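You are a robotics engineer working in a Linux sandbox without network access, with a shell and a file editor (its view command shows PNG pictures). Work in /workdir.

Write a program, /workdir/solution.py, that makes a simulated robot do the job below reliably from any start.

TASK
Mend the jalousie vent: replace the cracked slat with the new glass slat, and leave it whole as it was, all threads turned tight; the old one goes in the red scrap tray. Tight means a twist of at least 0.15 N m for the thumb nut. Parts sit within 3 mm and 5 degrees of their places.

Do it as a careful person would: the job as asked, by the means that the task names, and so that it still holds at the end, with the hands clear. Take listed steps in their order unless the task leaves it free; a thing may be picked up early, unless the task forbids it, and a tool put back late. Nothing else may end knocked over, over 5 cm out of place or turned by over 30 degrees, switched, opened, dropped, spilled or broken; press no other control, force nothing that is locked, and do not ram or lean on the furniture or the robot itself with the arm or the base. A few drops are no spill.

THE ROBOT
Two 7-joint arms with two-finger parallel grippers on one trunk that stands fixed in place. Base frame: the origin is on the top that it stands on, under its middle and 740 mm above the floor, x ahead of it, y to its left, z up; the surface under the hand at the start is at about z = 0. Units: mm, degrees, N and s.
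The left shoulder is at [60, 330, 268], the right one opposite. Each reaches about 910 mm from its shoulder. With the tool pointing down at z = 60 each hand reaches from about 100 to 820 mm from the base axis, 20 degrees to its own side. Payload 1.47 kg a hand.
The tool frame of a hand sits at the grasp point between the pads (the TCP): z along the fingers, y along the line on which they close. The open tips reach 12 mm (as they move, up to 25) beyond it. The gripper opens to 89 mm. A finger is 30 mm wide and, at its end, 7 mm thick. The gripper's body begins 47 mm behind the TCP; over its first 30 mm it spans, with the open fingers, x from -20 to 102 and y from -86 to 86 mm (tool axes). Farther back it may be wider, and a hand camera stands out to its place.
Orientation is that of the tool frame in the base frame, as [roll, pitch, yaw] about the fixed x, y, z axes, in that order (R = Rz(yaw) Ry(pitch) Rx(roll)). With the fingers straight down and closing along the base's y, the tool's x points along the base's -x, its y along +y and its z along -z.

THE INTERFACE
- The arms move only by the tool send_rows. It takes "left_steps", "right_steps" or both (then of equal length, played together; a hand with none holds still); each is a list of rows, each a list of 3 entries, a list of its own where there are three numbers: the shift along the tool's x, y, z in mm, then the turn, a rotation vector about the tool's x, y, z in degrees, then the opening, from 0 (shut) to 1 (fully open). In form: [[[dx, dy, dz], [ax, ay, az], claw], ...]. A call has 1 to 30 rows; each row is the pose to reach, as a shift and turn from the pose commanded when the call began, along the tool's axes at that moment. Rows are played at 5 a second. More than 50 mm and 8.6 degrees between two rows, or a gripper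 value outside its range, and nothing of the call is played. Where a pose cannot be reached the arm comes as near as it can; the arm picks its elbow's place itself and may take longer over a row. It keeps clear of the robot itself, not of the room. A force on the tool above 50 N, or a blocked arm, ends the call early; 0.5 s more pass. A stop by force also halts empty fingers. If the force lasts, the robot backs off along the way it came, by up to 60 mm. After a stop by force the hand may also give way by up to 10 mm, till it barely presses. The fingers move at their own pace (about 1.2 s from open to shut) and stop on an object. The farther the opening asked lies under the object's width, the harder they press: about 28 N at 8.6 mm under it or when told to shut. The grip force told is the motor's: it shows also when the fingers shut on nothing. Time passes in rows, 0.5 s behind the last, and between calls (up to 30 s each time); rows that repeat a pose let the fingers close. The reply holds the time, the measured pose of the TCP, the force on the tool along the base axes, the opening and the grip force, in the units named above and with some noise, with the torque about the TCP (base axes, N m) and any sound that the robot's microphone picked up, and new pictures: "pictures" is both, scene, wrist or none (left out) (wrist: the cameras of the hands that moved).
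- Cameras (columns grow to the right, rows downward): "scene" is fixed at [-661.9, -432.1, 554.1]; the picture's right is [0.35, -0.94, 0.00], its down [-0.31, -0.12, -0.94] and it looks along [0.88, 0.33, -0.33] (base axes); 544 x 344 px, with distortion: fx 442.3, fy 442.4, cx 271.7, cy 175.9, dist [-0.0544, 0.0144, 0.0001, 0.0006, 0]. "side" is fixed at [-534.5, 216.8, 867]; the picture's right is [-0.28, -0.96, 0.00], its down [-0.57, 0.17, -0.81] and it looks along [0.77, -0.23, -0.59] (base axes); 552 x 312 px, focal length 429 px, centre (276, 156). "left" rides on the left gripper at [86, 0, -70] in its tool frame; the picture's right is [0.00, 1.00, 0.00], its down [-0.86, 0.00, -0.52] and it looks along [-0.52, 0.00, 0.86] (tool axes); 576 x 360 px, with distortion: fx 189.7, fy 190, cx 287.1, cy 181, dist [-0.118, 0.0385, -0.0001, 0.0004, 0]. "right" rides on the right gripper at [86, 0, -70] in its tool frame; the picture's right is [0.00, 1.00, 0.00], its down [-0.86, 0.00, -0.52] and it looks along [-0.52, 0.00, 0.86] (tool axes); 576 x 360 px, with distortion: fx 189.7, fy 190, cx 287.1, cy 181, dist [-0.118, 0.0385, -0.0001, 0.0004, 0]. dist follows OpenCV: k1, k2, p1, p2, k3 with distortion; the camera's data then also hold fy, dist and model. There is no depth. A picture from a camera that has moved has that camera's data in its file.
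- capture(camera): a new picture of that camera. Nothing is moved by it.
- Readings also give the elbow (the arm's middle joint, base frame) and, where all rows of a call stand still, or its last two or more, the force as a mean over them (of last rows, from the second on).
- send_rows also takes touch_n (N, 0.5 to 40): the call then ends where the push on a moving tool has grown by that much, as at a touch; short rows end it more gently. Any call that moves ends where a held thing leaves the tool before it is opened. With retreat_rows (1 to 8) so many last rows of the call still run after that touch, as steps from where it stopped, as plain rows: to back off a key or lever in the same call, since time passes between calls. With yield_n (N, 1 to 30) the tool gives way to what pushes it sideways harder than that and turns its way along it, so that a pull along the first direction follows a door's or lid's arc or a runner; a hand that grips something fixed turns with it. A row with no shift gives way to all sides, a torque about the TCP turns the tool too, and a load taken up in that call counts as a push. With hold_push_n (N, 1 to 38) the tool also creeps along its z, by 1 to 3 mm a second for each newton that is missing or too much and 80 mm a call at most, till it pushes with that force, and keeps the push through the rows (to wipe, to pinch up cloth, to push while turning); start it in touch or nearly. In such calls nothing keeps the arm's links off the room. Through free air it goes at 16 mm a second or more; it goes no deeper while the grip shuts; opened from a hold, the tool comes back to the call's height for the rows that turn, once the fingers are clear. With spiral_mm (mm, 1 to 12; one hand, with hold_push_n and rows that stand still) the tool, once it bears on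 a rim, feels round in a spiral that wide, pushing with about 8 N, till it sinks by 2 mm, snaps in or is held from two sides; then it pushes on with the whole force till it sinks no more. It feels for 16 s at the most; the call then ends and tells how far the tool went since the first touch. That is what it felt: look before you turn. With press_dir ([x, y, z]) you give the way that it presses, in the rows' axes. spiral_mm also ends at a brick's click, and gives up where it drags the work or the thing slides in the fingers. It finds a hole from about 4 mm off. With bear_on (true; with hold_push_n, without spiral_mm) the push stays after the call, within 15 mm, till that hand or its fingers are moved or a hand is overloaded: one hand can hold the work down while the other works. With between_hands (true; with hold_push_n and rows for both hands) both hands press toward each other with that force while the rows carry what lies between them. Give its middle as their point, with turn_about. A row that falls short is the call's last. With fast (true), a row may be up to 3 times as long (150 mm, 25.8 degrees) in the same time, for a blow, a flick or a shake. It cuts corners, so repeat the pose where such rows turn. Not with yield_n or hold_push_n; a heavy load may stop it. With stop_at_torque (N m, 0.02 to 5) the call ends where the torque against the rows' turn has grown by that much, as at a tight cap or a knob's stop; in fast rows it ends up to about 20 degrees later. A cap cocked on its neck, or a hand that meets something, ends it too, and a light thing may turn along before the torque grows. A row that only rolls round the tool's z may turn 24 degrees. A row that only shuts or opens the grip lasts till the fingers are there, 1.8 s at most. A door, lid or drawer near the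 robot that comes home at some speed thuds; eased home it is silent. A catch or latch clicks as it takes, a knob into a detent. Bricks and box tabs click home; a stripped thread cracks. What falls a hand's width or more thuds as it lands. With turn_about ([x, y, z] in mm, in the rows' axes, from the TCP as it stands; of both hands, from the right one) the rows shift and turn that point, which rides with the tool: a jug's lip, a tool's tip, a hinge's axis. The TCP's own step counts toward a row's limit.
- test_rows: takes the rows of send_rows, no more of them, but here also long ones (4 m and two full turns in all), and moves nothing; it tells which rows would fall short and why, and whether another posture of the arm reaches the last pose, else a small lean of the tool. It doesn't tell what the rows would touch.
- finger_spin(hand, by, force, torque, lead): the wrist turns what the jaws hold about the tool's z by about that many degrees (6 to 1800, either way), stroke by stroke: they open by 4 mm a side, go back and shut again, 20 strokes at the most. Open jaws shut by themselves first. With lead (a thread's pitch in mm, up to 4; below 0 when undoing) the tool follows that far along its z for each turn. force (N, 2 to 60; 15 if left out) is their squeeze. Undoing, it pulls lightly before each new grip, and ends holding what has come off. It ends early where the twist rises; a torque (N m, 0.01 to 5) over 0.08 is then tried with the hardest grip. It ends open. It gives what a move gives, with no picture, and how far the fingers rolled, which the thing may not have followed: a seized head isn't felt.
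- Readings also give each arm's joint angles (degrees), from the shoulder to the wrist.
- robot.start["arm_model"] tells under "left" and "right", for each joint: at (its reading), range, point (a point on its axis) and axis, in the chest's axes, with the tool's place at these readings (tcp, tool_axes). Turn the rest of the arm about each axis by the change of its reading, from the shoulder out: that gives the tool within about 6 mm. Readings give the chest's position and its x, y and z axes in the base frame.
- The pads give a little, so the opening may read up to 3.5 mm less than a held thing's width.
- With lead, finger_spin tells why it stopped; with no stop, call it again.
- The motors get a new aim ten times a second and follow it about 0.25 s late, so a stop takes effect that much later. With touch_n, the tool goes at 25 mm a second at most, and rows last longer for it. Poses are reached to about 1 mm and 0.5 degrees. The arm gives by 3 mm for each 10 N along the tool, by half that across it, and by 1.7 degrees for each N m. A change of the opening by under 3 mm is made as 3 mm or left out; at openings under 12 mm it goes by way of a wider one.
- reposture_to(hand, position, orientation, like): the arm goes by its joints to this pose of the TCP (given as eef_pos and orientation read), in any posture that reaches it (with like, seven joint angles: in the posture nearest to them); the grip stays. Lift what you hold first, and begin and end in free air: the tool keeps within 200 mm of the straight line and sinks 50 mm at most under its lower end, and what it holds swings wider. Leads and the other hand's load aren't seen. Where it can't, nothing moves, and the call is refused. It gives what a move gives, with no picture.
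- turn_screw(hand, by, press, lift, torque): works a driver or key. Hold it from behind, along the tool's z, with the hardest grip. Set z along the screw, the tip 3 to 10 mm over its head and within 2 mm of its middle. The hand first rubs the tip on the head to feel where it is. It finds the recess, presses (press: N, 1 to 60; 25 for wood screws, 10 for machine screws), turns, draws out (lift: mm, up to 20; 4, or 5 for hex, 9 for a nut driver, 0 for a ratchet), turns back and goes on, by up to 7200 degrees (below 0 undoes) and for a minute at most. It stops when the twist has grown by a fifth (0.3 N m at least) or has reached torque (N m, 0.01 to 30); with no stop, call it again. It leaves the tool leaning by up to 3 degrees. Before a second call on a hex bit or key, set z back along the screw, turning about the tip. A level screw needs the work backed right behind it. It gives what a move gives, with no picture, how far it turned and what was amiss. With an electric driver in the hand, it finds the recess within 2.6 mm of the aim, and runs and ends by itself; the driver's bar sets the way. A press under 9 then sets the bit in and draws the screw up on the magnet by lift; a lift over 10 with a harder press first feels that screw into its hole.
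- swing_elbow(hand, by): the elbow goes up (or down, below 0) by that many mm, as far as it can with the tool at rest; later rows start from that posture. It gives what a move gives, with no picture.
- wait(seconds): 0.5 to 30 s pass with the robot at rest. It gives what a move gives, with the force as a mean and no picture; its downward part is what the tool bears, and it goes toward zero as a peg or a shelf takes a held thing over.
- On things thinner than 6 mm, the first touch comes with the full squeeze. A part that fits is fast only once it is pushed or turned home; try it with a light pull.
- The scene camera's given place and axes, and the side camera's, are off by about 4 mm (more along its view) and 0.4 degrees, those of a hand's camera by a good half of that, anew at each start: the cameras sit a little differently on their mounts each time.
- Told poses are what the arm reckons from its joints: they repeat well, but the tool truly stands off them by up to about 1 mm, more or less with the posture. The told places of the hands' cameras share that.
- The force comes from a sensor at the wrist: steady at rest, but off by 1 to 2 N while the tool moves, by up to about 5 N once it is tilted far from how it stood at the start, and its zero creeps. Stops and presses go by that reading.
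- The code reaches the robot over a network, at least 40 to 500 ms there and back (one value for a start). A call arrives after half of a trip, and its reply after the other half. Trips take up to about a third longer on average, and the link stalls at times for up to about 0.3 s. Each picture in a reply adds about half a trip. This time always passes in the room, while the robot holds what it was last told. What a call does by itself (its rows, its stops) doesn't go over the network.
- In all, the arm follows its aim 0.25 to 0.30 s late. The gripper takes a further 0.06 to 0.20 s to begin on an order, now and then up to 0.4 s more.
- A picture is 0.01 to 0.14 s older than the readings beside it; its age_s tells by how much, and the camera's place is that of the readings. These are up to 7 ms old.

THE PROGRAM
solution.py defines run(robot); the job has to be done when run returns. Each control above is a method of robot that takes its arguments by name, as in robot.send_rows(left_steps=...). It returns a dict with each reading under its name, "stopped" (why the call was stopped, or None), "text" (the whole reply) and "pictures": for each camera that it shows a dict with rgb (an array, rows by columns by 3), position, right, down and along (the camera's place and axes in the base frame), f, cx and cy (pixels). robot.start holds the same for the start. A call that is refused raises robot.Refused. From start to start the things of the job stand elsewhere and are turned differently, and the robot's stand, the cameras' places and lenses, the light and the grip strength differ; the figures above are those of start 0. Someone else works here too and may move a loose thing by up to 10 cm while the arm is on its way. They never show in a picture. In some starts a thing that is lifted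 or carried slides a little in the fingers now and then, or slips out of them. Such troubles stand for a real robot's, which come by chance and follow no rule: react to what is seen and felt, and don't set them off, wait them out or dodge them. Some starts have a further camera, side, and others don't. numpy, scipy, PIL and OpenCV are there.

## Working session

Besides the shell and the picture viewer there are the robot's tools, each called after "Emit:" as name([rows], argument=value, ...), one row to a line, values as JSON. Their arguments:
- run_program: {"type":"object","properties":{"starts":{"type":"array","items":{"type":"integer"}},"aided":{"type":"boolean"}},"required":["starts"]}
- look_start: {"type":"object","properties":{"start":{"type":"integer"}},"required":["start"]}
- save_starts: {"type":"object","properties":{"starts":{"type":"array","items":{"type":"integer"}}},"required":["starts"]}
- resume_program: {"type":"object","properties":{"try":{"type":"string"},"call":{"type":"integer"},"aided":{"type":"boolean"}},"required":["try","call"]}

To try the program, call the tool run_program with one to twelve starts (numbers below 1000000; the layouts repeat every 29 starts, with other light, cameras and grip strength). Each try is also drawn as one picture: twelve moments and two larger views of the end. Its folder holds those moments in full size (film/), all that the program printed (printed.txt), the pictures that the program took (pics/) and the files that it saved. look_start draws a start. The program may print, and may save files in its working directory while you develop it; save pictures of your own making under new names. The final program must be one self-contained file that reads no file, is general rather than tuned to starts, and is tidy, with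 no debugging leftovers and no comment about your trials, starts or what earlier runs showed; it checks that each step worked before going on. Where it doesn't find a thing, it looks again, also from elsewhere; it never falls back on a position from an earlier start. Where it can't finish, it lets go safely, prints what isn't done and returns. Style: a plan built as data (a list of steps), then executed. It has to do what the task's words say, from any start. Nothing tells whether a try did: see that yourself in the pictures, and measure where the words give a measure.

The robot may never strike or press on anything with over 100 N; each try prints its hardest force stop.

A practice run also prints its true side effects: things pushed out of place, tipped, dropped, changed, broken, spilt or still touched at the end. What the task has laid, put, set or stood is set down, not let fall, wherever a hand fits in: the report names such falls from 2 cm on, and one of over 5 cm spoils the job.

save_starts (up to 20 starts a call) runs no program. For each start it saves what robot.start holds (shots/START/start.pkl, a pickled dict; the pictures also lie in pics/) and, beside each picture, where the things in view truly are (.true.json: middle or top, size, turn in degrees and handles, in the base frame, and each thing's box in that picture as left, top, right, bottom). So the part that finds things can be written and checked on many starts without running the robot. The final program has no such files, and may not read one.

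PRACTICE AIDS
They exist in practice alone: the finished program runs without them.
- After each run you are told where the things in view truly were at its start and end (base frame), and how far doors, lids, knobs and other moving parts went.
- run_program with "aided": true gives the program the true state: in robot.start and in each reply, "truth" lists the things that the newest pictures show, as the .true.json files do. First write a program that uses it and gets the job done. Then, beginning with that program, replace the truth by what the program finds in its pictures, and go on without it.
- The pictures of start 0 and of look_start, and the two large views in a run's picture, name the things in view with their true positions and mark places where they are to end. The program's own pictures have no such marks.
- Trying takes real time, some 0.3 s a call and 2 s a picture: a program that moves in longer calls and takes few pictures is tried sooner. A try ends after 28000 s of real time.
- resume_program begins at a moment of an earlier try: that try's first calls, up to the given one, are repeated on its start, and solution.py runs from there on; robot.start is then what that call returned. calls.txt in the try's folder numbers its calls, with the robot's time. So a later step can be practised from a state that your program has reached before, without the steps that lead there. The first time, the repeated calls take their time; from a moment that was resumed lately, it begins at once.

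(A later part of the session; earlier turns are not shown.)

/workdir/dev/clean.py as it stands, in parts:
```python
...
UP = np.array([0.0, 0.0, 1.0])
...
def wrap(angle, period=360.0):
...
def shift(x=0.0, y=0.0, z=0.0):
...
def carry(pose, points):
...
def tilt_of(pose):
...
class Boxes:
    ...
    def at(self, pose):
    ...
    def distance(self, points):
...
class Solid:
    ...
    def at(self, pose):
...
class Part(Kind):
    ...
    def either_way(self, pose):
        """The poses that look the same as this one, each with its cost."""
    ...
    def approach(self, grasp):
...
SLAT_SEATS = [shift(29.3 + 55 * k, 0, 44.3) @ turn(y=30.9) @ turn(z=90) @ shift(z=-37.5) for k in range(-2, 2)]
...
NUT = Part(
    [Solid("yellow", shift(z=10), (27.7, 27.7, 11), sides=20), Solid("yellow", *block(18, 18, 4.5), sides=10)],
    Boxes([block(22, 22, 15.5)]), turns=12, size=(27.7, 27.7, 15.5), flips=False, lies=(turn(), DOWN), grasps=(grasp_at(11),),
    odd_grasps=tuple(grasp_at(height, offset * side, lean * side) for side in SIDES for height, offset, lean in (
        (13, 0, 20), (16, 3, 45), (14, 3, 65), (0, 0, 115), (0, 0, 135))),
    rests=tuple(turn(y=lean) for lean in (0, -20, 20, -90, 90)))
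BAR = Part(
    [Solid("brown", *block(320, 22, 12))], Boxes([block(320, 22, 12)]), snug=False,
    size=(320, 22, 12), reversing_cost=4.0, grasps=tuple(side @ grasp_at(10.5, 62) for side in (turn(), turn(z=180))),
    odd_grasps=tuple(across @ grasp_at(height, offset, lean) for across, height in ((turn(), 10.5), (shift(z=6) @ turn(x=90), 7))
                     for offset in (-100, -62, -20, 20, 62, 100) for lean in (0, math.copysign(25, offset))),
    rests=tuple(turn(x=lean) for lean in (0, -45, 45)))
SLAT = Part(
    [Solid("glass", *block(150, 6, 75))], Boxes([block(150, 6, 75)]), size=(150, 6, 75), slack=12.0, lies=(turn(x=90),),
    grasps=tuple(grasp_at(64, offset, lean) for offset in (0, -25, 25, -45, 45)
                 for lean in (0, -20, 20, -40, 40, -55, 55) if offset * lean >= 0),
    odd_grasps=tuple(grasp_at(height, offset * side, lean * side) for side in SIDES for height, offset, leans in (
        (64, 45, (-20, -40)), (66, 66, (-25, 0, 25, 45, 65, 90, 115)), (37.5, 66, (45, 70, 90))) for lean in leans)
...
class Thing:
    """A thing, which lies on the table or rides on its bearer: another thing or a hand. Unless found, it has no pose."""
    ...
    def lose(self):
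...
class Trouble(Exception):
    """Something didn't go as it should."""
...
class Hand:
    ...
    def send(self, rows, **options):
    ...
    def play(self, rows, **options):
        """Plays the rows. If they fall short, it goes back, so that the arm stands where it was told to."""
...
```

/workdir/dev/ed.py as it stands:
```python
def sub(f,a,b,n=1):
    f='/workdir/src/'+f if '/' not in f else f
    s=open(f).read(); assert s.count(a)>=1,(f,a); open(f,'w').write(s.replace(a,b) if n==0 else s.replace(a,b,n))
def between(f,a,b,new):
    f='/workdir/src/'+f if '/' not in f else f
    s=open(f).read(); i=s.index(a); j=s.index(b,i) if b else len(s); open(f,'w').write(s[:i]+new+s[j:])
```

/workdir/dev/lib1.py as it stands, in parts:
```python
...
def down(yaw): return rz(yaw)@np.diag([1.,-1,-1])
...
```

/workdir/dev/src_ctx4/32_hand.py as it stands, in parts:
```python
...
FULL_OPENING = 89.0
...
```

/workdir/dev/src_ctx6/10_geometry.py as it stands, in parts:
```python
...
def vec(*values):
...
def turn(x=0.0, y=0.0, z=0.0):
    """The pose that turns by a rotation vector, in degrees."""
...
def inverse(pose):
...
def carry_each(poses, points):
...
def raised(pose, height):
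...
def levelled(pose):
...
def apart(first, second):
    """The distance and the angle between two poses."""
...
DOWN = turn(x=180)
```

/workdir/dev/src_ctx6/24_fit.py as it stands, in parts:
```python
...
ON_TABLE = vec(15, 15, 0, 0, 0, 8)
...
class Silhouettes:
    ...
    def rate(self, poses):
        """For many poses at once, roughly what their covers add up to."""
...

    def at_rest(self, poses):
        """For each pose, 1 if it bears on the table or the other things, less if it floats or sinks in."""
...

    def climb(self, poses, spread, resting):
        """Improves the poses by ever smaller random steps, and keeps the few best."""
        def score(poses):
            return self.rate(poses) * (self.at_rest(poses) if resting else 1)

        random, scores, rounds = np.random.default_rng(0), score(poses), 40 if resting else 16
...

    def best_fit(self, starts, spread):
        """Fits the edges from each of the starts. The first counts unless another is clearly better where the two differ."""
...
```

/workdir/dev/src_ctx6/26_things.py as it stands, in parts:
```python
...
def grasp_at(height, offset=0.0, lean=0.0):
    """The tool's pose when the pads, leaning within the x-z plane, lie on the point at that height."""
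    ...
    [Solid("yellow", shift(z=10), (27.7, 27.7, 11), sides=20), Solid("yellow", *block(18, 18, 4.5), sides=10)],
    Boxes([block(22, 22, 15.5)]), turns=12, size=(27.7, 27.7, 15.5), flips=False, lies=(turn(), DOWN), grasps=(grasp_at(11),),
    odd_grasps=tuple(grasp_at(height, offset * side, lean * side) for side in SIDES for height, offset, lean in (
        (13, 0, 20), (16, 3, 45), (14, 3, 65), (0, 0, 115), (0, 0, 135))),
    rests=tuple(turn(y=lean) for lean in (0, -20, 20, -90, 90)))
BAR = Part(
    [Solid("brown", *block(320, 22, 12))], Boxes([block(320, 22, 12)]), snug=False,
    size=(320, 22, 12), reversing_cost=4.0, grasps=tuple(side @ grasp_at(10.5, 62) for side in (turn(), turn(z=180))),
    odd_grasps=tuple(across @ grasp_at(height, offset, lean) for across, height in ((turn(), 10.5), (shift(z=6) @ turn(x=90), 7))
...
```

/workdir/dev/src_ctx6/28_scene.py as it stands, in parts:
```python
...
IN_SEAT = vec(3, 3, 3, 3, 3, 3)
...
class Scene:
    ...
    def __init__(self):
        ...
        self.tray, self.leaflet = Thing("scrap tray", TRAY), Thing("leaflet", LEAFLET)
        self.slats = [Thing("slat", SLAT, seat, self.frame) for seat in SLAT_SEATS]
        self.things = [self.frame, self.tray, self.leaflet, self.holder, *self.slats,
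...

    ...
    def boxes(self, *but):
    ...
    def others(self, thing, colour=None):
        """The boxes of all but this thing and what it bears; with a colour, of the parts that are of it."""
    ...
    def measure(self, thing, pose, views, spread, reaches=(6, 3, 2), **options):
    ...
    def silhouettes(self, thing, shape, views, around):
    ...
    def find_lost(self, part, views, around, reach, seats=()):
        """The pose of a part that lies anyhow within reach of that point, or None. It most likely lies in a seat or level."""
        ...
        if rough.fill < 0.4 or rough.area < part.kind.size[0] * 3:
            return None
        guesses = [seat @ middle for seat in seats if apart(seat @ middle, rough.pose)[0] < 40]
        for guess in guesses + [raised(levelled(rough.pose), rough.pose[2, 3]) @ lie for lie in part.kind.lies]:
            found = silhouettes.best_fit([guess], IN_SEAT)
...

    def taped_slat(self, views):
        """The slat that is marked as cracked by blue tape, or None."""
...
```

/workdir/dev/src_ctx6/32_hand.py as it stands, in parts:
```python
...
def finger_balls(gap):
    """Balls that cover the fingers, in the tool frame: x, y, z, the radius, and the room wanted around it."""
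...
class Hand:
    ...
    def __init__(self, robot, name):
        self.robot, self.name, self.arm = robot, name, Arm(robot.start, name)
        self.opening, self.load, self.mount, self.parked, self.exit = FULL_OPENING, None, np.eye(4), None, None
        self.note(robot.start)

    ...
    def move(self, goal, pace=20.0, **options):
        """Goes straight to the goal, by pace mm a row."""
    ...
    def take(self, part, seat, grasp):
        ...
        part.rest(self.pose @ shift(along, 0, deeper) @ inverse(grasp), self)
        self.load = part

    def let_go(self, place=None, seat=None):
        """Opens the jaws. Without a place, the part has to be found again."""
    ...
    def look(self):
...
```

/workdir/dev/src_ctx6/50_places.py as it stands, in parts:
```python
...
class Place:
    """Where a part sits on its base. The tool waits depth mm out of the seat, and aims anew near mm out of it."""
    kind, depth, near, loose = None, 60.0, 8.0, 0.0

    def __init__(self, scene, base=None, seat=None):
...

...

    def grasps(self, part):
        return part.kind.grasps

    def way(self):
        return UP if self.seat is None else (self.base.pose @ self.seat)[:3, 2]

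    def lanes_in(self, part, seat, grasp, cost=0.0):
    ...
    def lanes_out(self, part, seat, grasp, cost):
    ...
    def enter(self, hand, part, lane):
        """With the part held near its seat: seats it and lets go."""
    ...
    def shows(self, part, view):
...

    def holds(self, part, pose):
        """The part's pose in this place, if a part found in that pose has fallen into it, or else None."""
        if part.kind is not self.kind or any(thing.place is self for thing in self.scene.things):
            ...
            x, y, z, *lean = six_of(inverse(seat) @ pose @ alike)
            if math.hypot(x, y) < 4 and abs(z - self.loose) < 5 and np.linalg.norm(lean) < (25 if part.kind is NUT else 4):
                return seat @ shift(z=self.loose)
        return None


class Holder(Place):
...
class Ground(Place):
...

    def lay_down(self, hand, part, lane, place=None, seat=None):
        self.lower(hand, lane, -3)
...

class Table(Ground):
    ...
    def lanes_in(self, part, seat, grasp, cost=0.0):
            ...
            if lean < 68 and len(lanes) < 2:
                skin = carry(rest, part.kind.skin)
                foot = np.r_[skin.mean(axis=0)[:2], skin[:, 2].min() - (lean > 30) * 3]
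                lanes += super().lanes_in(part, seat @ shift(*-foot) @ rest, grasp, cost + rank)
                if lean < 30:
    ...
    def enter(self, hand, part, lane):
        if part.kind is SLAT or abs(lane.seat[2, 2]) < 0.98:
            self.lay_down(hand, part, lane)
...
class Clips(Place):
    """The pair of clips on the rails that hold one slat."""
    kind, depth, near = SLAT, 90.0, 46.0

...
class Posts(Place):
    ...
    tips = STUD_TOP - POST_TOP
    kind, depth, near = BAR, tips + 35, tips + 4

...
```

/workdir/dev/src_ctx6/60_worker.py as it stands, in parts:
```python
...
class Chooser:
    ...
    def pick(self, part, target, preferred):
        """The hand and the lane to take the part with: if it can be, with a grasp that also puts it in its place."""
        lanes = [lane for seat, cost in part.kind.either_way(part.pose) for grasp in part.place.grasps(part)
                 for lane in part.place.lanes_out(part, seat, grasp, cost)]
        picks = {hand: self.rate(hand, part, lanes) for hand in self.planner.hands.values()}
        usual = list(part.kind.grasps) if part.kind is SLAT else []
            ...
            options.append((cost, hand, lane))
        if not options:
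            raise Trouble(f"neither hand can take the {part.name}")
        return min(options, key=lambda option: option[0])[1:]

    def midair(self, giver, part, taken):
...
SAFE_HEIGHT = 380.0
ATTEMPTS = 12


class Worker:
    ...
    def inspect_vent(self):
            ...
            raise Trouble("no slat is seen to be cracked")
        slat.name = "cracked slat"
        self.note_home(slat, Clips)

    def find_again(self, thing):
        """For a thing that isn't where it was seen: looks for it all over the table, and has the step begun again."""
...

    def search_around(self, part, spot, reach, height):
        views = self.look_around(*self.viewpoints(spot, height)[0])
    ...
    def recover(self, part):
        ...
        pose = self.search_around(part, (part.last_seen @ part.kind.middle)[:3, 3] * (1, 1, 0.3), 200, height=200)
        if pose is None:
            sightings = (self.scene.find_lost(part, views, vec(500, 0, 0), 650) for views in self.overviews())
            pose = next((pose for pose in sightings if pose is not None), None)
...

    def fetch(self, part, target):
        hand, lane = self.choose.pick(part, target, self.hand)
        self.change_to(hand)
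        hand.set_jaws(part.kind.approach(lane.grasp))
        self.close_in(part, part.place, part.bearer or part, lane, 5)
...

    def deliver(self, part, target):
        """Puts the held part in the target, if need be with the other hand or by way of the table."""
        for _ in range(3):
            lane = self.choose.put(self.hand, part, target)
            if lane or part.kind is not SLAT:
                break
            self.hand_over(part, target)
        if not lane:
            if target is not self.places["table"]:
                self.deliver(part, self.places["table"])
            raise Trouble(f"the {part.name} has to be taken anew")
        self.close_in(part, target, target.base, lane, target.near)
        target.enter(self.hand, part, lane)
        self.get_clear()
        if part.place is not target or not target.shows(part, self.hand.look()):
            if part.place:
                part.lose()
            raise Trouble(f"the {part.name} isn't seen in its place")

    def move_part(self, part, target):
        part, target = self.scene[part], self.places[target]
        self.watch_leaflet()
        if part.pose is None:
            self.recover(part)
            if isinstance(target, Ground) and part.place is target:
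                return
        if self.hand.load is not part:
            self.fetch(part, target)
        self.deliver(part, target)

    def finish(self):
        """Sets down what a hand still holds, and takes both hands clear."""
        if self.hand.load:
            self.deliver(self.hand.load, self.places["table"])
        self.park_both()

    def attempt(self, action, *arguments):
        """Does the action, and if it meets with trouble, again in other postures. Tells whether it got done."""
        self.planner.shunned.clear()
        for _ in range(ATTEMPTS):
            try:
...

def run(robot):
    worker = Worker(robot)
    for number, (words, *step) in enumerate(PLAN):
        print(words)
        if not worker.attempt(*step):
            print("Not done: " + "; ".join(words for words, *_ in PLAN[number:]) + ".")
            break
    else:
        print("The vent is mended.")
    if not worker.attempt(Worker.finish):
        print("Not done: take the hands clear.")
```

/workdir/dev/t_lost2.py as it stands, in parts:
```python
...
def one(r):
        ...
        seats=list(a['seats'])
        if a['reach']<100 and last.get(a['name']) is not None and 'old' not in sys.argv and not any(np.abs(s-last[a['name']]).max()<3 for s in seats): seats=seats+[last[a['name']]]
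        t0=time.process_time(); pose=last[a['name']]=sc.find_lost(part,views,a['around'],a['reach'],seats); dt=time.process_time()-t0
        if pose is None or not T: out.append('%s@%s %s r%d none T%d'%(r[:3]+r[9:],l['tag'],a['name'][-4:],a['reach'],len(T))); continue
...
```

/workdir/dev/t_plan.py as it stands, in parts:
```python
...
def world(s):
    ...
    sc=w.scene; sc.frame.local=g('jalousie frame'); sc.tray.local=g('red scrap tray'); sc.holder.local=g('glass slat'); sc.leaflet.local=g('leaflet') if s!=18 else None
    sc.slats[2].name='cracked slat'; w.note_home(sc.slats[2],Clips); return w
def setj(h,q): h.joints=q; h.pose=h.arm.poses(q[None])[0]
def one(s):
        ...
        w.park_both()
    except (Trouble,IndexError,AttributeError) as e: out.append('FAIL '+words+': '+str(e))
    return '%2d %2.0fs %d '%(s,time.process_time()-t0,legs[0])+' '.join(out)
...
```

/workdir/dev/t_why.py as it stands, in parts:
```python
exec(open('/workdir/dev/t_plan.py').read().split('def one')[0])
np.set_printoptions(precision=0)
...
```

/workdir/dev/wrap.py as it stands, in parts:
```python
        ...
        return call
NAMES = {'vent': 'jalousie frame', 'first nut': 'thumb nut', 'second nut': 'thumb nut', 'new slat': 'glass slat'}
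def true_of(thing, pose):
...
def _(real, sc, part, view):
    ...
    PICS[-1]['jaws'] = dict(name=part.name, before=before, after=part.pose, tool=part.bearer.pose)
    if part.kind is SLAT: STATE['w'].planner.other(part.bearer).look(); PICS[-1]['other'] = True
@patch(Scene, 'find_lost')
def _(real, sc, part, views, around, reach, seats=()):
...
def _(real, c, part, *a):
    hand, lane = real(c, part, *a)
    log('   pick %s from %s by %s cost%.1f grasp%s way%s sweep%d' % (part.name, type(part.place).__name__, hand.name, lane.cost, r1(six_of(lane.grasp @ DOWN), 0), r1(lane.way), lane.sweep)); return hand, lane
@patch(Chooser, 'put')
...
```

View /workdir/view/m.png

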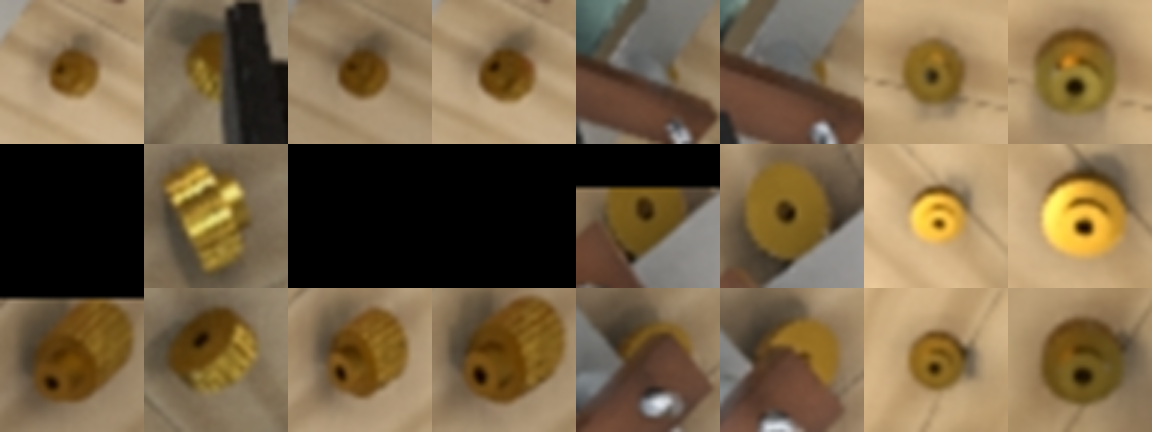

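```bash
cd /workdir && sed -n 46,90p src/24_fit.py; grep -n -B1 -A42 "^class Solid" src/22_shapes.py; grep -n -A30 "^class Shape" src/22_shapes.py
```

```text
def match_edges(shape, pose, view, camera, hidden_by, reach):
    """Looks across each visible edge of the shape, up to reach pixels, for the picture's edge of that colour."""
    eye, edges = carry(inverse(pose), camera[:3, 3]), shape.edges
    facing = np.einsum("nfk,nk->nf", edges[:, 2:4], eye - edges[:, 0]) > 0
    pixels, seen = view.project(carry(pose, edges[:, 0]), camera)
    seen &= facing[:, 0] != facing[:, 1]
    seen[seen] = ~(shape.boxes.at(pose) + view.hidden_by + hidden_by).hide(camera[:3, 3], carry(pose, edges[seen, 0]))
    edges, pixels, colours = edges[seen], pixels[seen], shape.edge_colours[seen]
    if not len(edges):
        return np.zeros((0, 3)), np.zeros((0, 2)), np.zeros((0, 2)), np.zeros(0)
    along = view.project(carry(pose, edges[:, 0] + edges[:, 1]), camera)[0] - pixels
    outward = unit(along[:, ::-1] * (1, -1) + 1e-9)
    outward *= np.sign(np.sum(outward * (pixels - view.project(carry(pose, edges[:, 4]), camera)[0]), axis=1))[:, None]
    offsets = np.arange(-reach - 2, reach + 2.1, 0.5)
    line = pixels[:, None] + offsets[:, None] * outward[:, None]
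    strip = [line + side * outward[:, None, ::-1] * (1, -1) for side in (-1, 0, 1)]
    rgb = np.mean([sample(view.rgb, row) for row in strip], axis=0)
    colour = np.zeros(line.shape[:2])
    for name in set(colours):
        colour[colours == name] = sample(view.maps[name], line[colours == name])
    steep = np.linalg.norm(rgb[:, 5:-3] - rgb[:, 3:-5], axis=2) + 1e-6
    ends = np.clip(colour[:, :-8] - colour[:, 8:], 0, 1)
    best = np.clip(np.argmax(steep * ends * np.exp(-0.5 * (offsets[4:-4] / reach) ** 2), axis=1), 2, steep.shape[1] - 3)
    rows, near = np.arange(len(best))[:, None], best[:, None] + np.arange(-2, 3)
    crest = np.maximum(steep[rows, near] - 0.6 * steep[rows, near].max(axis=1, keepdims=True), 0)
    offset = np.sum(crest * offsets[4:-4][near], axis=1) / crest.sum(axis=1)
    weight = np.clip(2 * ends[rows[:, 0], best] - 0.5, 0, 1) * np.clip(steep[rows[:, 0], best] / 12, 0, 1)
    return edges[:, 0], pixels + offset[:, None] * outward, outward, weight * np.clip(np.linalg.norm(along, axis=1) * 2, 0, 1) ** 0.5


@dataclasses.dataclass
class Fit:
    """A pose, with how many points of its edges agree with the views and their share, and the same for its area."""
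    pose: np.ndarray
    mount: np.ndarray
    agreeing: float
    support: float
    area: float = 0.0
    fill: float = 0.0

    @property
    def convincing(self):
        return self.support > 0.3 and self.agreeing > 15 or self.fill > 0.6 and self.area > 50


40-
41:class Solid:
42-    """An upright prism of one colour. With top_only, the colour shows on its top face alone."""
43-
44-    def __init__(self, colour, middle, size, sides=4, top_only=False):
45-        self.colour, self.middle, self.size, self.top_only = colour, middle, vec(*size), top_only
46-        angles = np.radians(45 + 360 * np.arange(sides) / sides)
47-        self.outline = np.c_[np.cos(angles), np.sin(angles), np.zeros(sides)] * self.size / (2 ** 0.5 if sides == 4 else 2)
48-        self.boxes = Boxes([(middle, self.size)] if sides == 4 else
49-                           [(middle @ turn(z=angle), self.size * (0.85, 0.49, 1)) for angle in (0, 60, 120)])
50-
51-    def at(self, pose):
52-        return Solid(self.colour, pose @ self.middle, self.size, len(self.outline), self.top_only)
53-
54-    def edges(self):
55-        """For points along the edges: the point, the edge's way, the normals of its two faces, and a point within."""
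56-        top, ways = self.size[2] / 2 * UP, np.roll(self.outline, -1, axis=0) - self.outline
57-        normals, lines = unit(np.cross(ways, UP)), []
58-        for i, (corner, way, normal) in enumerate(zip(self.outline, ways, normals)):
59-            if self.top_only:
60-                lines += [(corner + top, way, UP, -UP)]
61-            else:
62-                lines += [(corner + top, way, UP, normal), (corner - top, way, -UP, normal),
63-                          (corner - top, 2 * top, normal, normals[i - 1])]
64-        rows = []
65-        for start, way, first, second in lines:
66-            count = math.ceil(np.linalg.norm(way) / np.clip(self.size.max() / 20, 1.5, 4))
67-            for point in start + way * (np.arange(count)[:, None] + 0.5) / count:
68-                rows.append((point, unit(way), first, second, point + unit(top * self.top_only - point)))
69-        rows = np.array(rows) @ self.middle[:3, :3].T
70-        rows[:, [0, 4]] += self.middle[:3, 3]
71-        return rows
72-
73-    def faces(self):
74-        """Points all over the surface, and for each its normal times the area that it stands for."""
75-        def spread(length):
76-            return np.array(np.polynomial.legendre.leggauss(max(1, int(length ** 0.5)))) / 2
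77-
78-        rows = []
79-        for corner, way in zip(self.outline, np.roll(self.outline, -1, axis=0) - self.outline):
80-            for (a, width), (b, height) in itertools.product(spread(np.linalg.norm(way)).T, spread(self.size[2]).T):
81-                rows.append((corner + (a + 0.5) * way + b * self.size * UP, np.cross(way, self.size * UP) * width * height))
82-        for (a, width), (b, height), side in itertools.product(spread(self.size[0]).T, spread(self.size[1]).T, (-1, 1)):
83-            narrowing = 1 if len(self.outline) == 4 else math.sqrt(1 - 4 * a * a)
99:class Shape:
100-    """A thing as the cameras see it. It looks the same again when turned about z by its period."""
101-
102-    def __init__(self, solids, period=360, boxes=Boxes()):
103-        self.solids, self.period = solids, period
104-        self.own = sum((solid.boxes for solid in solids), Boxes())
105-        self.boxes = self.own + boxes
106-        edges = [solid.edges() for solid in solids]
107-        self.edges = np.concatenate(edges)
108-        self.edge_colours = np.repeat([solid.colour for solid in solids], [len(rows) for rows in edges])
```

```bash
cd /workdir && python3 - <<'E'
import sys; sys.path.insert(0,'dev')
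from ed import *
between('24_fit.py','    def at_rest(','    def climb(','''    def clearance(self, poses):
        """For each pose, how far it floats over the table and the other things; below 0 where it sinks in."""
        points = carry_each(poses, self.points)
        return np.minimum(self.others.distance(points), points[..., 2]).min(axis=1)

''')
sub('24_fit.py','''            return self.rate(poses) * (self.at_rest(poses) if resting else 1)
''','''            unlikely = np.maximum(np.abs(self.clearance(poses) - 0.5) - 1.5, 0) / 8 if resting else 0
            return self.rate(poses) * (0.5 + 0.5 / (1 + unlikely ** 2))
''')
between('28_scene.py','        guesses = [seat @ middle','    def taped_slat','''        def sound(guesses):
            fits = (silhouettes.best_fit([guess], IN_SEAT) for guess in guesses)
            return [found for found in fits if found.support > rough.support - 0.05 and found.area > 0.8 * rough.area]

        seated = sound(seat @ middle for seat in seats if apart(seat @ middle, rough.pose)[0] < 40)
        lying = [found for found in sound(raised(levelled(rough.pose), rough.pose[2, 3]) @ lie for lie in part.kind.lies)
                 if abs(silhouettes.clearance(found.pose[None])[0]) < 2.4]
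        return max(seated or lying or [rough], key=lambda found: found.area * (1 + found.support / 4)).pose @ inverse(middle)

''')
sub('28_scene.py','''            return None
        def sound''','''            return None

        def sound''')
sub('26_things.py',"flips=False, lies=(turn(), DOWN), grasps=(grasp_at(11),),","flips=False, grasps=(grasp_at(11),),\n    lies=(turn(), DOWN, *(turn(z=yaw) @ turn(x=90) for yaw in range(0, 360, 30))),")
sub('26_things.py',"(13, 0, 20), (16, 3, 45), (14, 3, 65), (0, 0, 115), (0, 0, 135))),\n    rests=tuple(turn(y=lean) for lean in (0, -20, 20, -90, 90)))",
 "(11, 7, 0), (13, 0, 20), (13, 7, 20), (16, 3, 45), (14, 3, 65), (0, 0, 115), (0, 0, 135))),\n    rests=tuple(turn(y=lean) for lean in (0, -20, 20, -55, 55, -90, 90)))")
sub('26_things.py',"size=(320, 22, 12), reversing_cost=4.0,","size=(320, 22, 12), reversing_cost=4.0, lies=(turn(), turn(x=90)),\n   ")
between('60_worker.py','    def search_around(','        if pose is None:\n            raise Trouble(f"the {part.name} can\'t be found")','''    def search_around(self, part, spot, reach, height, views):
        """Adds views from that height over the spot to the earlier ones, and looks for the part in all of them."""
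        views += self.look_around(*self.viewpoints(spot, height)[0])
        found = self.scene.measure(self.scene.frame, levelled(self.scene.frame.pose), views, ON_TABLE, (10, 6, 3, 2))
        if found.convincing:
            self.scene.frame.local = found.pose
        seats = [place.base.pose @ place.seat for place in self.places.values() if place.kind is part.kind]
        return self.scene.find_lost(part, views, spot, reach, seats)

    def recover(self, part):
        """Finds a part that has got away, and notes the seat that it may have fallen into."""
        views = []
        pose = self.search_around(part, (part.last_seen @ part.kind.middle)[:3, 3] * (1, 1, 0.3), 200, 200, views)
        if pose is None:
            sightings = (self.scene.find_lost(part, wide, vec(500, 0, 0), 650) for wide in self.overviews())
            pose, views = next((pose for pose in sightings if pose is not None), None), []
        if pose is not None:
            pose = self.search_around(part, (pose @ part.kind.middle)[:3, 3], 80, 100 + part.kind.size[0] / 4, views)
''')
s=open('dev/t_lost2.py').read()
s=s.replace("""        if a['reach']<100 and last.get(a['name']) is not None and 'old' not in sys.argv and not any(np.abs(s-last[a['name']]).max()<3 for s in seats): seats=seats+[last[a['name']]]
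""","""        if a['reach']<100 and a['n']==3 and r<'019': views=pv+views
        pv=views
""")
open('dev/t_lost2.py','w').write(s)
E
grep -n -B3 -A8 "^def six_of\|^def nudge" src/10_geometry.py | head -40; ./build.sh dev;  time timeout 570 python3 dev/t_lost2.py 018
```

```text
38-    return shift(x, y, z) @ turn(z=yaw)
39-
40-
41:def nudge(six):
42-    return shift(*six[:3]) @ turn(*six[3:])
43-
44-
45:def nudges(sixes):
46-    poses = np.tile(np.eye(4), (len(sixes), 1, 1))
47-    poses[:, :3, 3], poses[:, :3, :3] = sixes[:, :3], Rotation.from_rotvec(sixes[:, 3:], degrees=True).as_matrix()
48-    return poses
49-
50-
51:def six_of(pose):
52-    return np.r_[pose[:3, 3], Rotation.from_matrix(pose[:3, :3]).as_rotvec(degrees=True)]
53-
54-
55-def inverse(pose):
56-    return np.linalg.inv(pose)
57-
58-
59-def carry(pose, points):
1989 solution.py
smoke ok
32 calls
01860@241 slat r80 e[2.5 0.9 2. ] z44 tilt31/31 11s
real	3m16.738s
user	6m9.542s
sys	0m5.808s
```

```bash
cd /workdir && grep -nE "trouble|^##" runs/011_start14/log.txt | sed -n 6,14p | cut -c1-110; python3 - <<'E'
import sys; sys.path.insert(0,'/workdir/dev')
from vis import *
for r,lo,hi in (('011_start14',150,205),('011_start0',140,175),('017_start59',168,190),('015_start32',205,222),('018_start60',250,263)):
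    last=None; print(r)
    for l in pickle.load(open(f'/workdir/runs/{r}/log.pkl','rb')):
        if lo<=int(l['tag'])<=hi:
            t=[(np.round(x['centre']).tolist(),x.get('tilt')) for x in l['truth'] or [] if x['name']==('cracked slat' if r!='015_start32' else 'glass slat')]
            if r=='015_start32': t=[x for x in t if x[1]!=31]
            if t and t!=last: print('  ',l['tag'],t); last=t
E
```

```text
161:## lay the cracked slat in the scrap tray
178:##   trouble: the cracked slat slipped out of the fingers
189:##   trouble: the cracked slat can't be found
205:##   trouble: the cracked slat slipped out of the fingers
217:##   trouble: the cracked slat can't be found
225:##   trouble: the cracked slat can't be found
233:##   trouble: the cracked slat can't be found
241:##   trouble: the cracked slat can't be found
242:## Not done: lay the cracked slat in the scrap tray; fit the new slat; put the keeper bar back; tighten th
011_start14
   150 [([477.0, -102.0, 44.0], 31)]
   163 [([477.0, -102.0, 44.0], 30)]
   190 [([502.0, -111.0, 44.0], 63)]
011_start0
   143 [([445.0, 9.0, 44.0], 31)]
   155 [([431.0, 29.0, 36.0], 89)]
   158 [([431.0, 27.0, 35.0], 90)]
017_start59
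   179 [([719.0, 65.0, 3.0], 90)]
015_start32
   212 [([158.0, 43.0, 48.0], 0)]
018_start60
   257 [([460.0, -161.0, 44.0], 30)]
```

```bash
cd /workdir && python3 - <<'E'
import sys; sys.path.insert(0,'dev')
from ed import *
# places
sub('50_places.py','''    kind, depth, near, loose = None, 60.0, 8.0, 0.0
''','''    kind, depth, near, loose, under = None, 60.0, 8.0, 0.0, None
''')
sub('50_places.py','''    """Where a part sits on its base. The tool waits depth mm out of the seat, and aims anew near mm out of it."""''',
'''    """Where a part of that kind sits on its base, held down by the kind that it lies under.
    The tool waits depth mm out of the seat, and aims anew near mm out of it."""''')
sub('50_places.py','''    def grasps(self, part):
        return part.kind.grasps

    def way''','''    def grasps(self, part):
        """The grasps that the part may be taken from here with, each with its cost."""
        odd = part.kind.odd_grasps if self.seat is None else ()
        return [(grasp, 0.0) for grasp in part.kind.grasps] + [(grasp, 6.0) for grasp in odd]

    def way''')
sub('50_places.py','''    def grasps(self, part):
        return part.kind.grasps + part.kind.odd_grasps

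''','')
sub('50_places.py','''    def holds(self, part, pose):
        """The part's pose in this place''','''    def will_do(self, part):
        """Whether a part that was meant for this place may stay as it has been found."""
        return False

    def holds(self, part, pose):
        """The part's pose in this place''')
sub('50_places.py','''    def lay_down(self''','''    def will_do(self, part):
        return part.place is self

    def lay_down(self''')
sub('50_places.py','''                skin = carry(rest, part.kind.skin)
                foot = np.r_[skin.mean(axis=0)[:2], skin[:, 2].min() - (lean > 30) * 3]
''','''                skin, fingers = carry(rest, part.kind.skin), finger_balls(part.kind.approach(grasp))
                tips = np.min(carry(rest @ grasp, fingers[:, :3])[:, 2] - fingers[:, 3])
                foot = np.r_[skin.mean(axis=0)[:2], min(skin[:, 2].min() - (lean > 30) * 3, tips + 1)]
''')
sub('50_places.py','''        if part.kind is SLAT or abs(lane.seat[2, 2]) < 0.98:''','''        if part.kind is SLAT or tilt_of(lane.seat) > 10 or lane.seat[2, 3] > 1:''')
sub('50_places.py','''    def holds(self, part, pose):
        lying = min(''','''    def will_do(self, part):
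        skin = carry(part.pose, part.kind.skin)
        return part.place is self or part.kind is SLAT and skin[:, 2].max() < 15 < self.scene.boxes(part).distance(skin).min()

    def holds(self, part, pose):
        lying = min(''')
sub('50_places.py',"kind, depth, near = SLAT, 90.0, 46.0","kind, depth, near, under = SLAT, 90.0, 46.0, BAR")
sub('50_places.py',"kind, depth, near = BAR, tips + 35, tips + 4","kind, depth, near, under = BAR, tips + 35, tips + 4, NUT")
# scene
sub('28_scene.py','''[Thing("slat", SLAT, seat, self.frame) for seat in SLAT_SEATS]''','''[Thing(f"slat {k + 1}", SLAT, seat, self.frame) for k, seat in enumerate(SLAT_SEATS)]''')
# hand
sub('32_hand.py','''@dataclasses.dataclass
class Exit:''','''class InTheWay(Exception):
    """Another part has to be taken out first. Tells its name, and that of its place."""


@dataclasses.dataclass
class Exit:''')
sub('32_hand.py','''        self.load = part

''','''        self.load, self.tries = part, 0

''')
sub('32_hand.py','''        self.opening, self.load, self.mount, self.parked, self.exit = FULL_OPENING, None, np.eye(4), None, None
''','''        self.opening, self.mount, self.parked, self.exit = FULL_OPENING, np.eye(4), None, None
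        self.load, self.tries = None, 0
''')
# worker
sub('60_worker.py','''        lanes = [lane for seat, cost in part.kind.either_way(part.pose) for grasp in part.place.grasps(part)
                 for lane in part.place.lanes_out(part, seat, grasp, cost)]
''','''        lanes = [lane for seat, cost in part.kind.either_way(part.pose) for grasp, more in part.place.grasps(part)
                 for lane in part.place.lanes_out(part, seat, grasp, cost + more)]
''')
sub('60_worker.py','''        """The hand and the lane to take the part with: if it can be, with a grasp that also puts it in its place."""''',
'''        """The hand and the lane to take the part with, or None: if it can be, with a grasp that also puts it in its place."""''')
sub('60_worker.py','''        if not options:
            raise Trouble(f"neither hand can take the {part.name}")
        return min(options, key=lambda option: option[0])[1:]
''','''        return min(options, key=lambda option: option[0])[1:] if options else None
''')
sub('60_worker.py','''        hand, lane = self.choose.pick(part, target, self.hand)
        self.change_to(hand)
''','''        self.expect_no_hindrance(part, part.place.under, math.inf)
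        choice = self.choose.pick(part, target, self.hand)
        if not choice:
            self.expect_no_hindrance(part, SLAT, 30)
            raise Trouble(f"neither hand can take the {part.name}")
        hand, lane = choice
        self.change_to(hand)
''')
sub('60_worker.py','''    def fetch(self, part, target):''','''    def expect_no_hindrance(self, part, kind, within):
        """Makes sure that no other part of that kind sits on the vent within so many mm of this one."""
        skin = carry(part.pose, part.kind.skin)
        near = [(kind.body.at(other.pose).distance(skin).min(), other.name, name)
                for name, place in self.places.items() for other in self.scene.things
                if other.place is place and other.bearer is self.scene.frame and other.kind is kind and other is not part]
        if near and min(near)[0] < within:
            raise InTheWay(*min(near)[1:])

    def fetch(self, part, target):''')
sub('60_worker.py','''        slat.name = "cracked slat"
        self.note_home(slat, Clips)
''','''        slat.name = "cracked slat"
        for slat in self.scene.slats:
            self.note_home(slat, Clips)
''')
sub('60_worker.py','''        views = []
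        pose = self.search_around(part, (part.last_seen''','''        if part.pose is not None:
            part.lose()
        views = []
        pose = self.search_around(part, (part.last_seen''')
between('60_worker.py','    def deliver(self','    def attempt(self','''    def deliver(self, part, target):
        """Puts the held part in the target, if need be with the other hand. If it won't go in as it is held, it is set down."""
        table = self.places["table"]
        for _ in range(3):
            lane = self.choose.put(self.hand, part, target)
            if lane or part.kind is not SLAT:
                break
            self.hand_over(part, target)
        if not lane or self.hand.tries >= TRIES_WITH_ONE_GRIP and target is not table:
            if target is not table:
                self.deliver(part, table)
            raise Trouble(f"the {part.name} has to be taken anew")
        self.close_in(part, target, target.base, lane, target.near)
        self.hand.tries += 1
        target.enter(self.hand, part, lane)
        self.get_clear()
        if part.place is target and target.shows(part, self.hand.look()):
            return
        self.recover(part)
        if not target.will_do(part):
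            raise Trouble(f"the {part.name} doesn't lie as it should")

    def move_part(self, part, target):
        part, target = self.scene[part], self.places[target]
        self.watch_leaflet()
        if self.hand.load is not part:
            if part.pose is None or isinstance(part.place, Anywhere):
                self.recover(part)
            if target.will_do(part):
                return
            self.fetch(part, target)
        self.deliver(part, target)

    def set_down(self):
        if self.hand.load:
            self.deliver(self.hand.load, self.places["table"])

    def let_down(self):
        """Lowers what the hand still holds onto whatever is under it, and lets go."""
        hand = self.hand
        if hand.load:
            hand.exit = Exit(UP, hand.pose[:3, 3], 0.0, hand.force)
            if not hand.move(raised(hand.pose, -hand.pose[2, 3]), pace=4, touch_n=3):
                raise Trouble(f"nothing bears the {hand.load.name}")
            hand.let_go()
            self.get_clear()

''')
sub('60_worker.py','ATTEMPTS = 12\n','ATTEMPTS, TRIES_WITH_ONE_GRIP, MOST_STEPS = 14, 3, 60\n')
between('60_worker.py','def run(robot)',None,'''def run(robot):
    worker, steps = Worker(robot), list(PLAN)
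    for _ in range(MOST_STEPS):
        words, *step = steps[0]
        print(words)
        try:
            if not worker.attempt(*step):
                break
            del steps[0]
        except InTheWay as hindrance:
            name, place = hindrance.args
            steps[:1] = [(f"lay the {name} aside", Worker.move_part, name, "table"), steps[0],
                         (f"put the {name} back", Worker.move_part, name, place)]
        if not steps:
            break
    undone = [words for words, *_ in steps]
    if not (worker.attempt(Worker.set_down) or worker.attempt(Worker.let_down)):
        undone.append("let go")
    if not worker.attempt(Worker.park_both):
        undone.append("take the hands clear")
    print(f"Not done: {'; '.join(undone)}." if undone else "The vent is mended.")
''')
sub('/workdir/dev/wrap.py','''    hand, lane = real(c, part, *a)
''','''    r = real(c, part, *a)
    if not r: log('   pick None'); return r
    hand, lane = r
''')
sub('/workdir/dev/wrap.py',"NAMES = {'vent': 'jalousie frame',","NAMES = {**{'slat %d' % k: 'glass slat' for k in range(1, 5)}, 'vent': 'jalousie frame',")
sub('/workdir/dev/wrap.py',"    if part.kind is SLAT: STATE['w'].planner.other(part.bearer).look(); PICS[-1]['other'] = True\n","")
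sub('/workdir/dev/t_fits.py',"NAMES={","NAMES={**{'slat %d'%k:'glass slat' for k in range(1,5)},")
sub('/workdir/dev/t_plan.py',"w.note_home(sc.slats[2],Clips); return w","[w.note_home(x,Clips) for x in sc.slats]; return w")
sub('/workdir/dev/t_plan.py',"except (Trouble,IndexError,AttributeError)","except (Trouble,IndexError,AttributeError,TypeError)")
sub('/workdir/dev/t_why.py',"for grasp in part.place.grasps(part)","for grasp,_ in part.place.grasps(part)")
E
python3 -c "
import pickle
l=pickle.load(open('runs/018_start60/log.pkl','rb'))
print(sorted({t['name'] for x in l for t in x['truth'] or []}))"
./build.sh dev; grep -n "Tray(\|def __init__" src/50_places.py src/60_worker.py
```

```text
['cracked slat', 'glass slat', 'jalousie frame', 'keeper bar', 'leaflet', 'red scrap tray', 'scrap tray', 'slat holder', 'thumb nut']
2043 solution.py
smoke ok
src/50_places.py:10:    def __init__(self, scene, base=None, seat=None):
src/50_places.py:133:    def __init__(self, scene, planner):
src/50_places.py:189:class Tray(Ground):
src/60_worker.py:11:    def __init__(self, scene, planner):
src/60_worker.py:105:    def __init__(self, robot):
src/60_worker.py:111:        self.places = {"table": Table(self.scene, self.planner), "scrap tray": Tray(self.scene, self.scene.tray)}
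```

```bash
cd /workdir && python3 - <<'E'
import sys; sys.path.insert(0,'dev')
from ed import *
sub('50_places.py','''            if math.hypot(x, y) < 4 and abs(z - self.loose) < 5 and np.linalg.norm(lean) < (25 if part.kind is NUT else 4):
                return seat @ shift(z=self.loose)''','''            if math.hypot(x, y) < 4 and -5 < z < self.loose + 5 and np.linalg.norm(lean) < (25 if part.kind is NUT else 4):
                return seat @ shift(z=self.loose * (z > self.loose / 2))''')
sub('60_worker.py','''        if not target.will_do(part):
            raise Trouble(f"the {part.name} doesn't lie''','''        if part.place is not target and not target.will_do(part):
            raise Trouble(f"the {part.name} doesn't lie''')
E
cat > dev/trial_drops.py <<'E'
rng = np.random.default_rng(START or 0)
def phase(): return ('lift', rng.uniform(20, 60)) if rng.random() < 0.2 else ('travel', rng.uniform(0.1, 1.0))
CR, NW = ('cracked slat', 'scrap tray'), ('new slat', "cracked slat's seat")
n = ['first nut', 'second nut'][rng.integers(2)]
NT, BR = (n, ['table', n + "'s seat"][rng.integers(2)]), ('keeper bar', ['table', "keeper bar's seat"][rng.integers(2)])
DROPS = [{CR: ('lift', rng.uniform(50, 90)), NT: phase()}, {NW: ('enter', rng.uniform(55, 90)), NT: phase()},
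         {CR: ('travel', rng.uniform(0.03, 0.3)), BR: phase()}, {NW: phase(), NT: phase()}][(START or 0) % 4]
log('DROPS', DROPS)
def drop(hand):
    log('## FORCED DROP', hand.load.name, r1((hand.load.pose @ hand.load.kind.middle)[:3, 3]))
    keep = hand.opening; hand.opening = min(hand.gap + 4, 89); hand.send([np.zeros(6)] * 2); hand.opening = keep
    hand.play([np.zeros(6)] * 2)
@patch(Worker, 'move_part')
def _(real, w, part, target): STATE['step'] = (part, target); return real(w, part, target)
PLAN[:] = [(p[0], Worker.move_part, *p[2:]) if len(p) > 2 else p for p in PLAN]
@patch(Worker, 'get_clear')
def _(real, w):
    d = DROPS.get(STATE.get('step'))
    if d and d[0] == 'lift' and w.hand.load and w.hand.exit:
        del DROPS[STATE['step']]; w.hand.move(shift(*w.hand.exit.way * d[1]) @ w.hand.pose, pace=4, touch_n=7); drop(w.hand)
    return real(w)
@patch(Clips, 'enter')
def _(real, place, hand, part, lane):
    d = DROPS.get(STATE.get('step'))
    if d and d[0] == 'enter':
        del DROPS[STATE['step']]; hand.move(lane.tool(d[1]), pace=4); drop(hand)
    return real(place, hand, part, lane)
@patch(Planner, 'travel')
def _(real, pl, hand, goal):
    d = DROPS.get(STATE.get('step'))
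    if d and d[0] == 'travel' and hand.load:
        route = pl.route(hand, goal)
        if route:
            del DROPS[STATE['step']]; u = d[1] * len(route)
            for q in route[:int(u)]: pl.sweep(hand, q)
            q = route[min(int(u), len(route) - 1)]; pl.sweep(hand, hand.joints + (q - hand.joints) * (u - int(u))); drop(hand)
    return real(pl, hand, goal)
E
cp dev/trial_drops.py dev/trial.py; ./build.sh dev; timeout 500 python3 dev/t_plan.py 0 1 3 8 11 13 19 26 | cut -c1-160
```

```text
2043 solution.py
smoke ok
 0 21s 28 v0.0 v0.0 L1/1 L1/1 R0/1 R0/0b52 R0/0s70 R0/0 L0/1 L0/1
 1 37s 35 v0.0 v0.0 L1/1 L1/1 L0/2 OVER[ 6. 20.][-51. -20.]4.8,1.2 L0/1b52 R1/0s70 L0/0 L0/1 L0/1
 3 22s 44 v0.8 v0.0 L1/1 L1/2 L0/5 R0/0b52 R0/0s70 L3/0 L0/1 L0/1
 8 23s 37 v2.9 v0.0 L1/1 L1/1 L0/5 R0/0b52 R0/0s70 L3/0 L0/1 L0/1
11 20s 30 v1.0 v0.0 R3/1s48 R1/1 R0/2 R0/0b52 L1/0s70 R0/0 R0/3s48 R0/1
13 29s 37 v0.0 v0.0 R1/1 R1/1 L0/1 OVER[-0. -0.][51. 20.]5.4,1.0 L0/0b52 R0/0s70 L0/0 R0/1 R0/1
19 22s 31 v1.3 v0.0 R1/1 R1/1 R0/1 R0/0b52 L2/0s70 R0/0 R0/1 R0/1
26 31s 36 v0.0 v0.0 L1/1 L1/1 R0/1 OVER[-0. -0.][-11. -40.]2.7,1.2 R0/1b52 L2/0s70 L0/0 L0/1 L0/1
```

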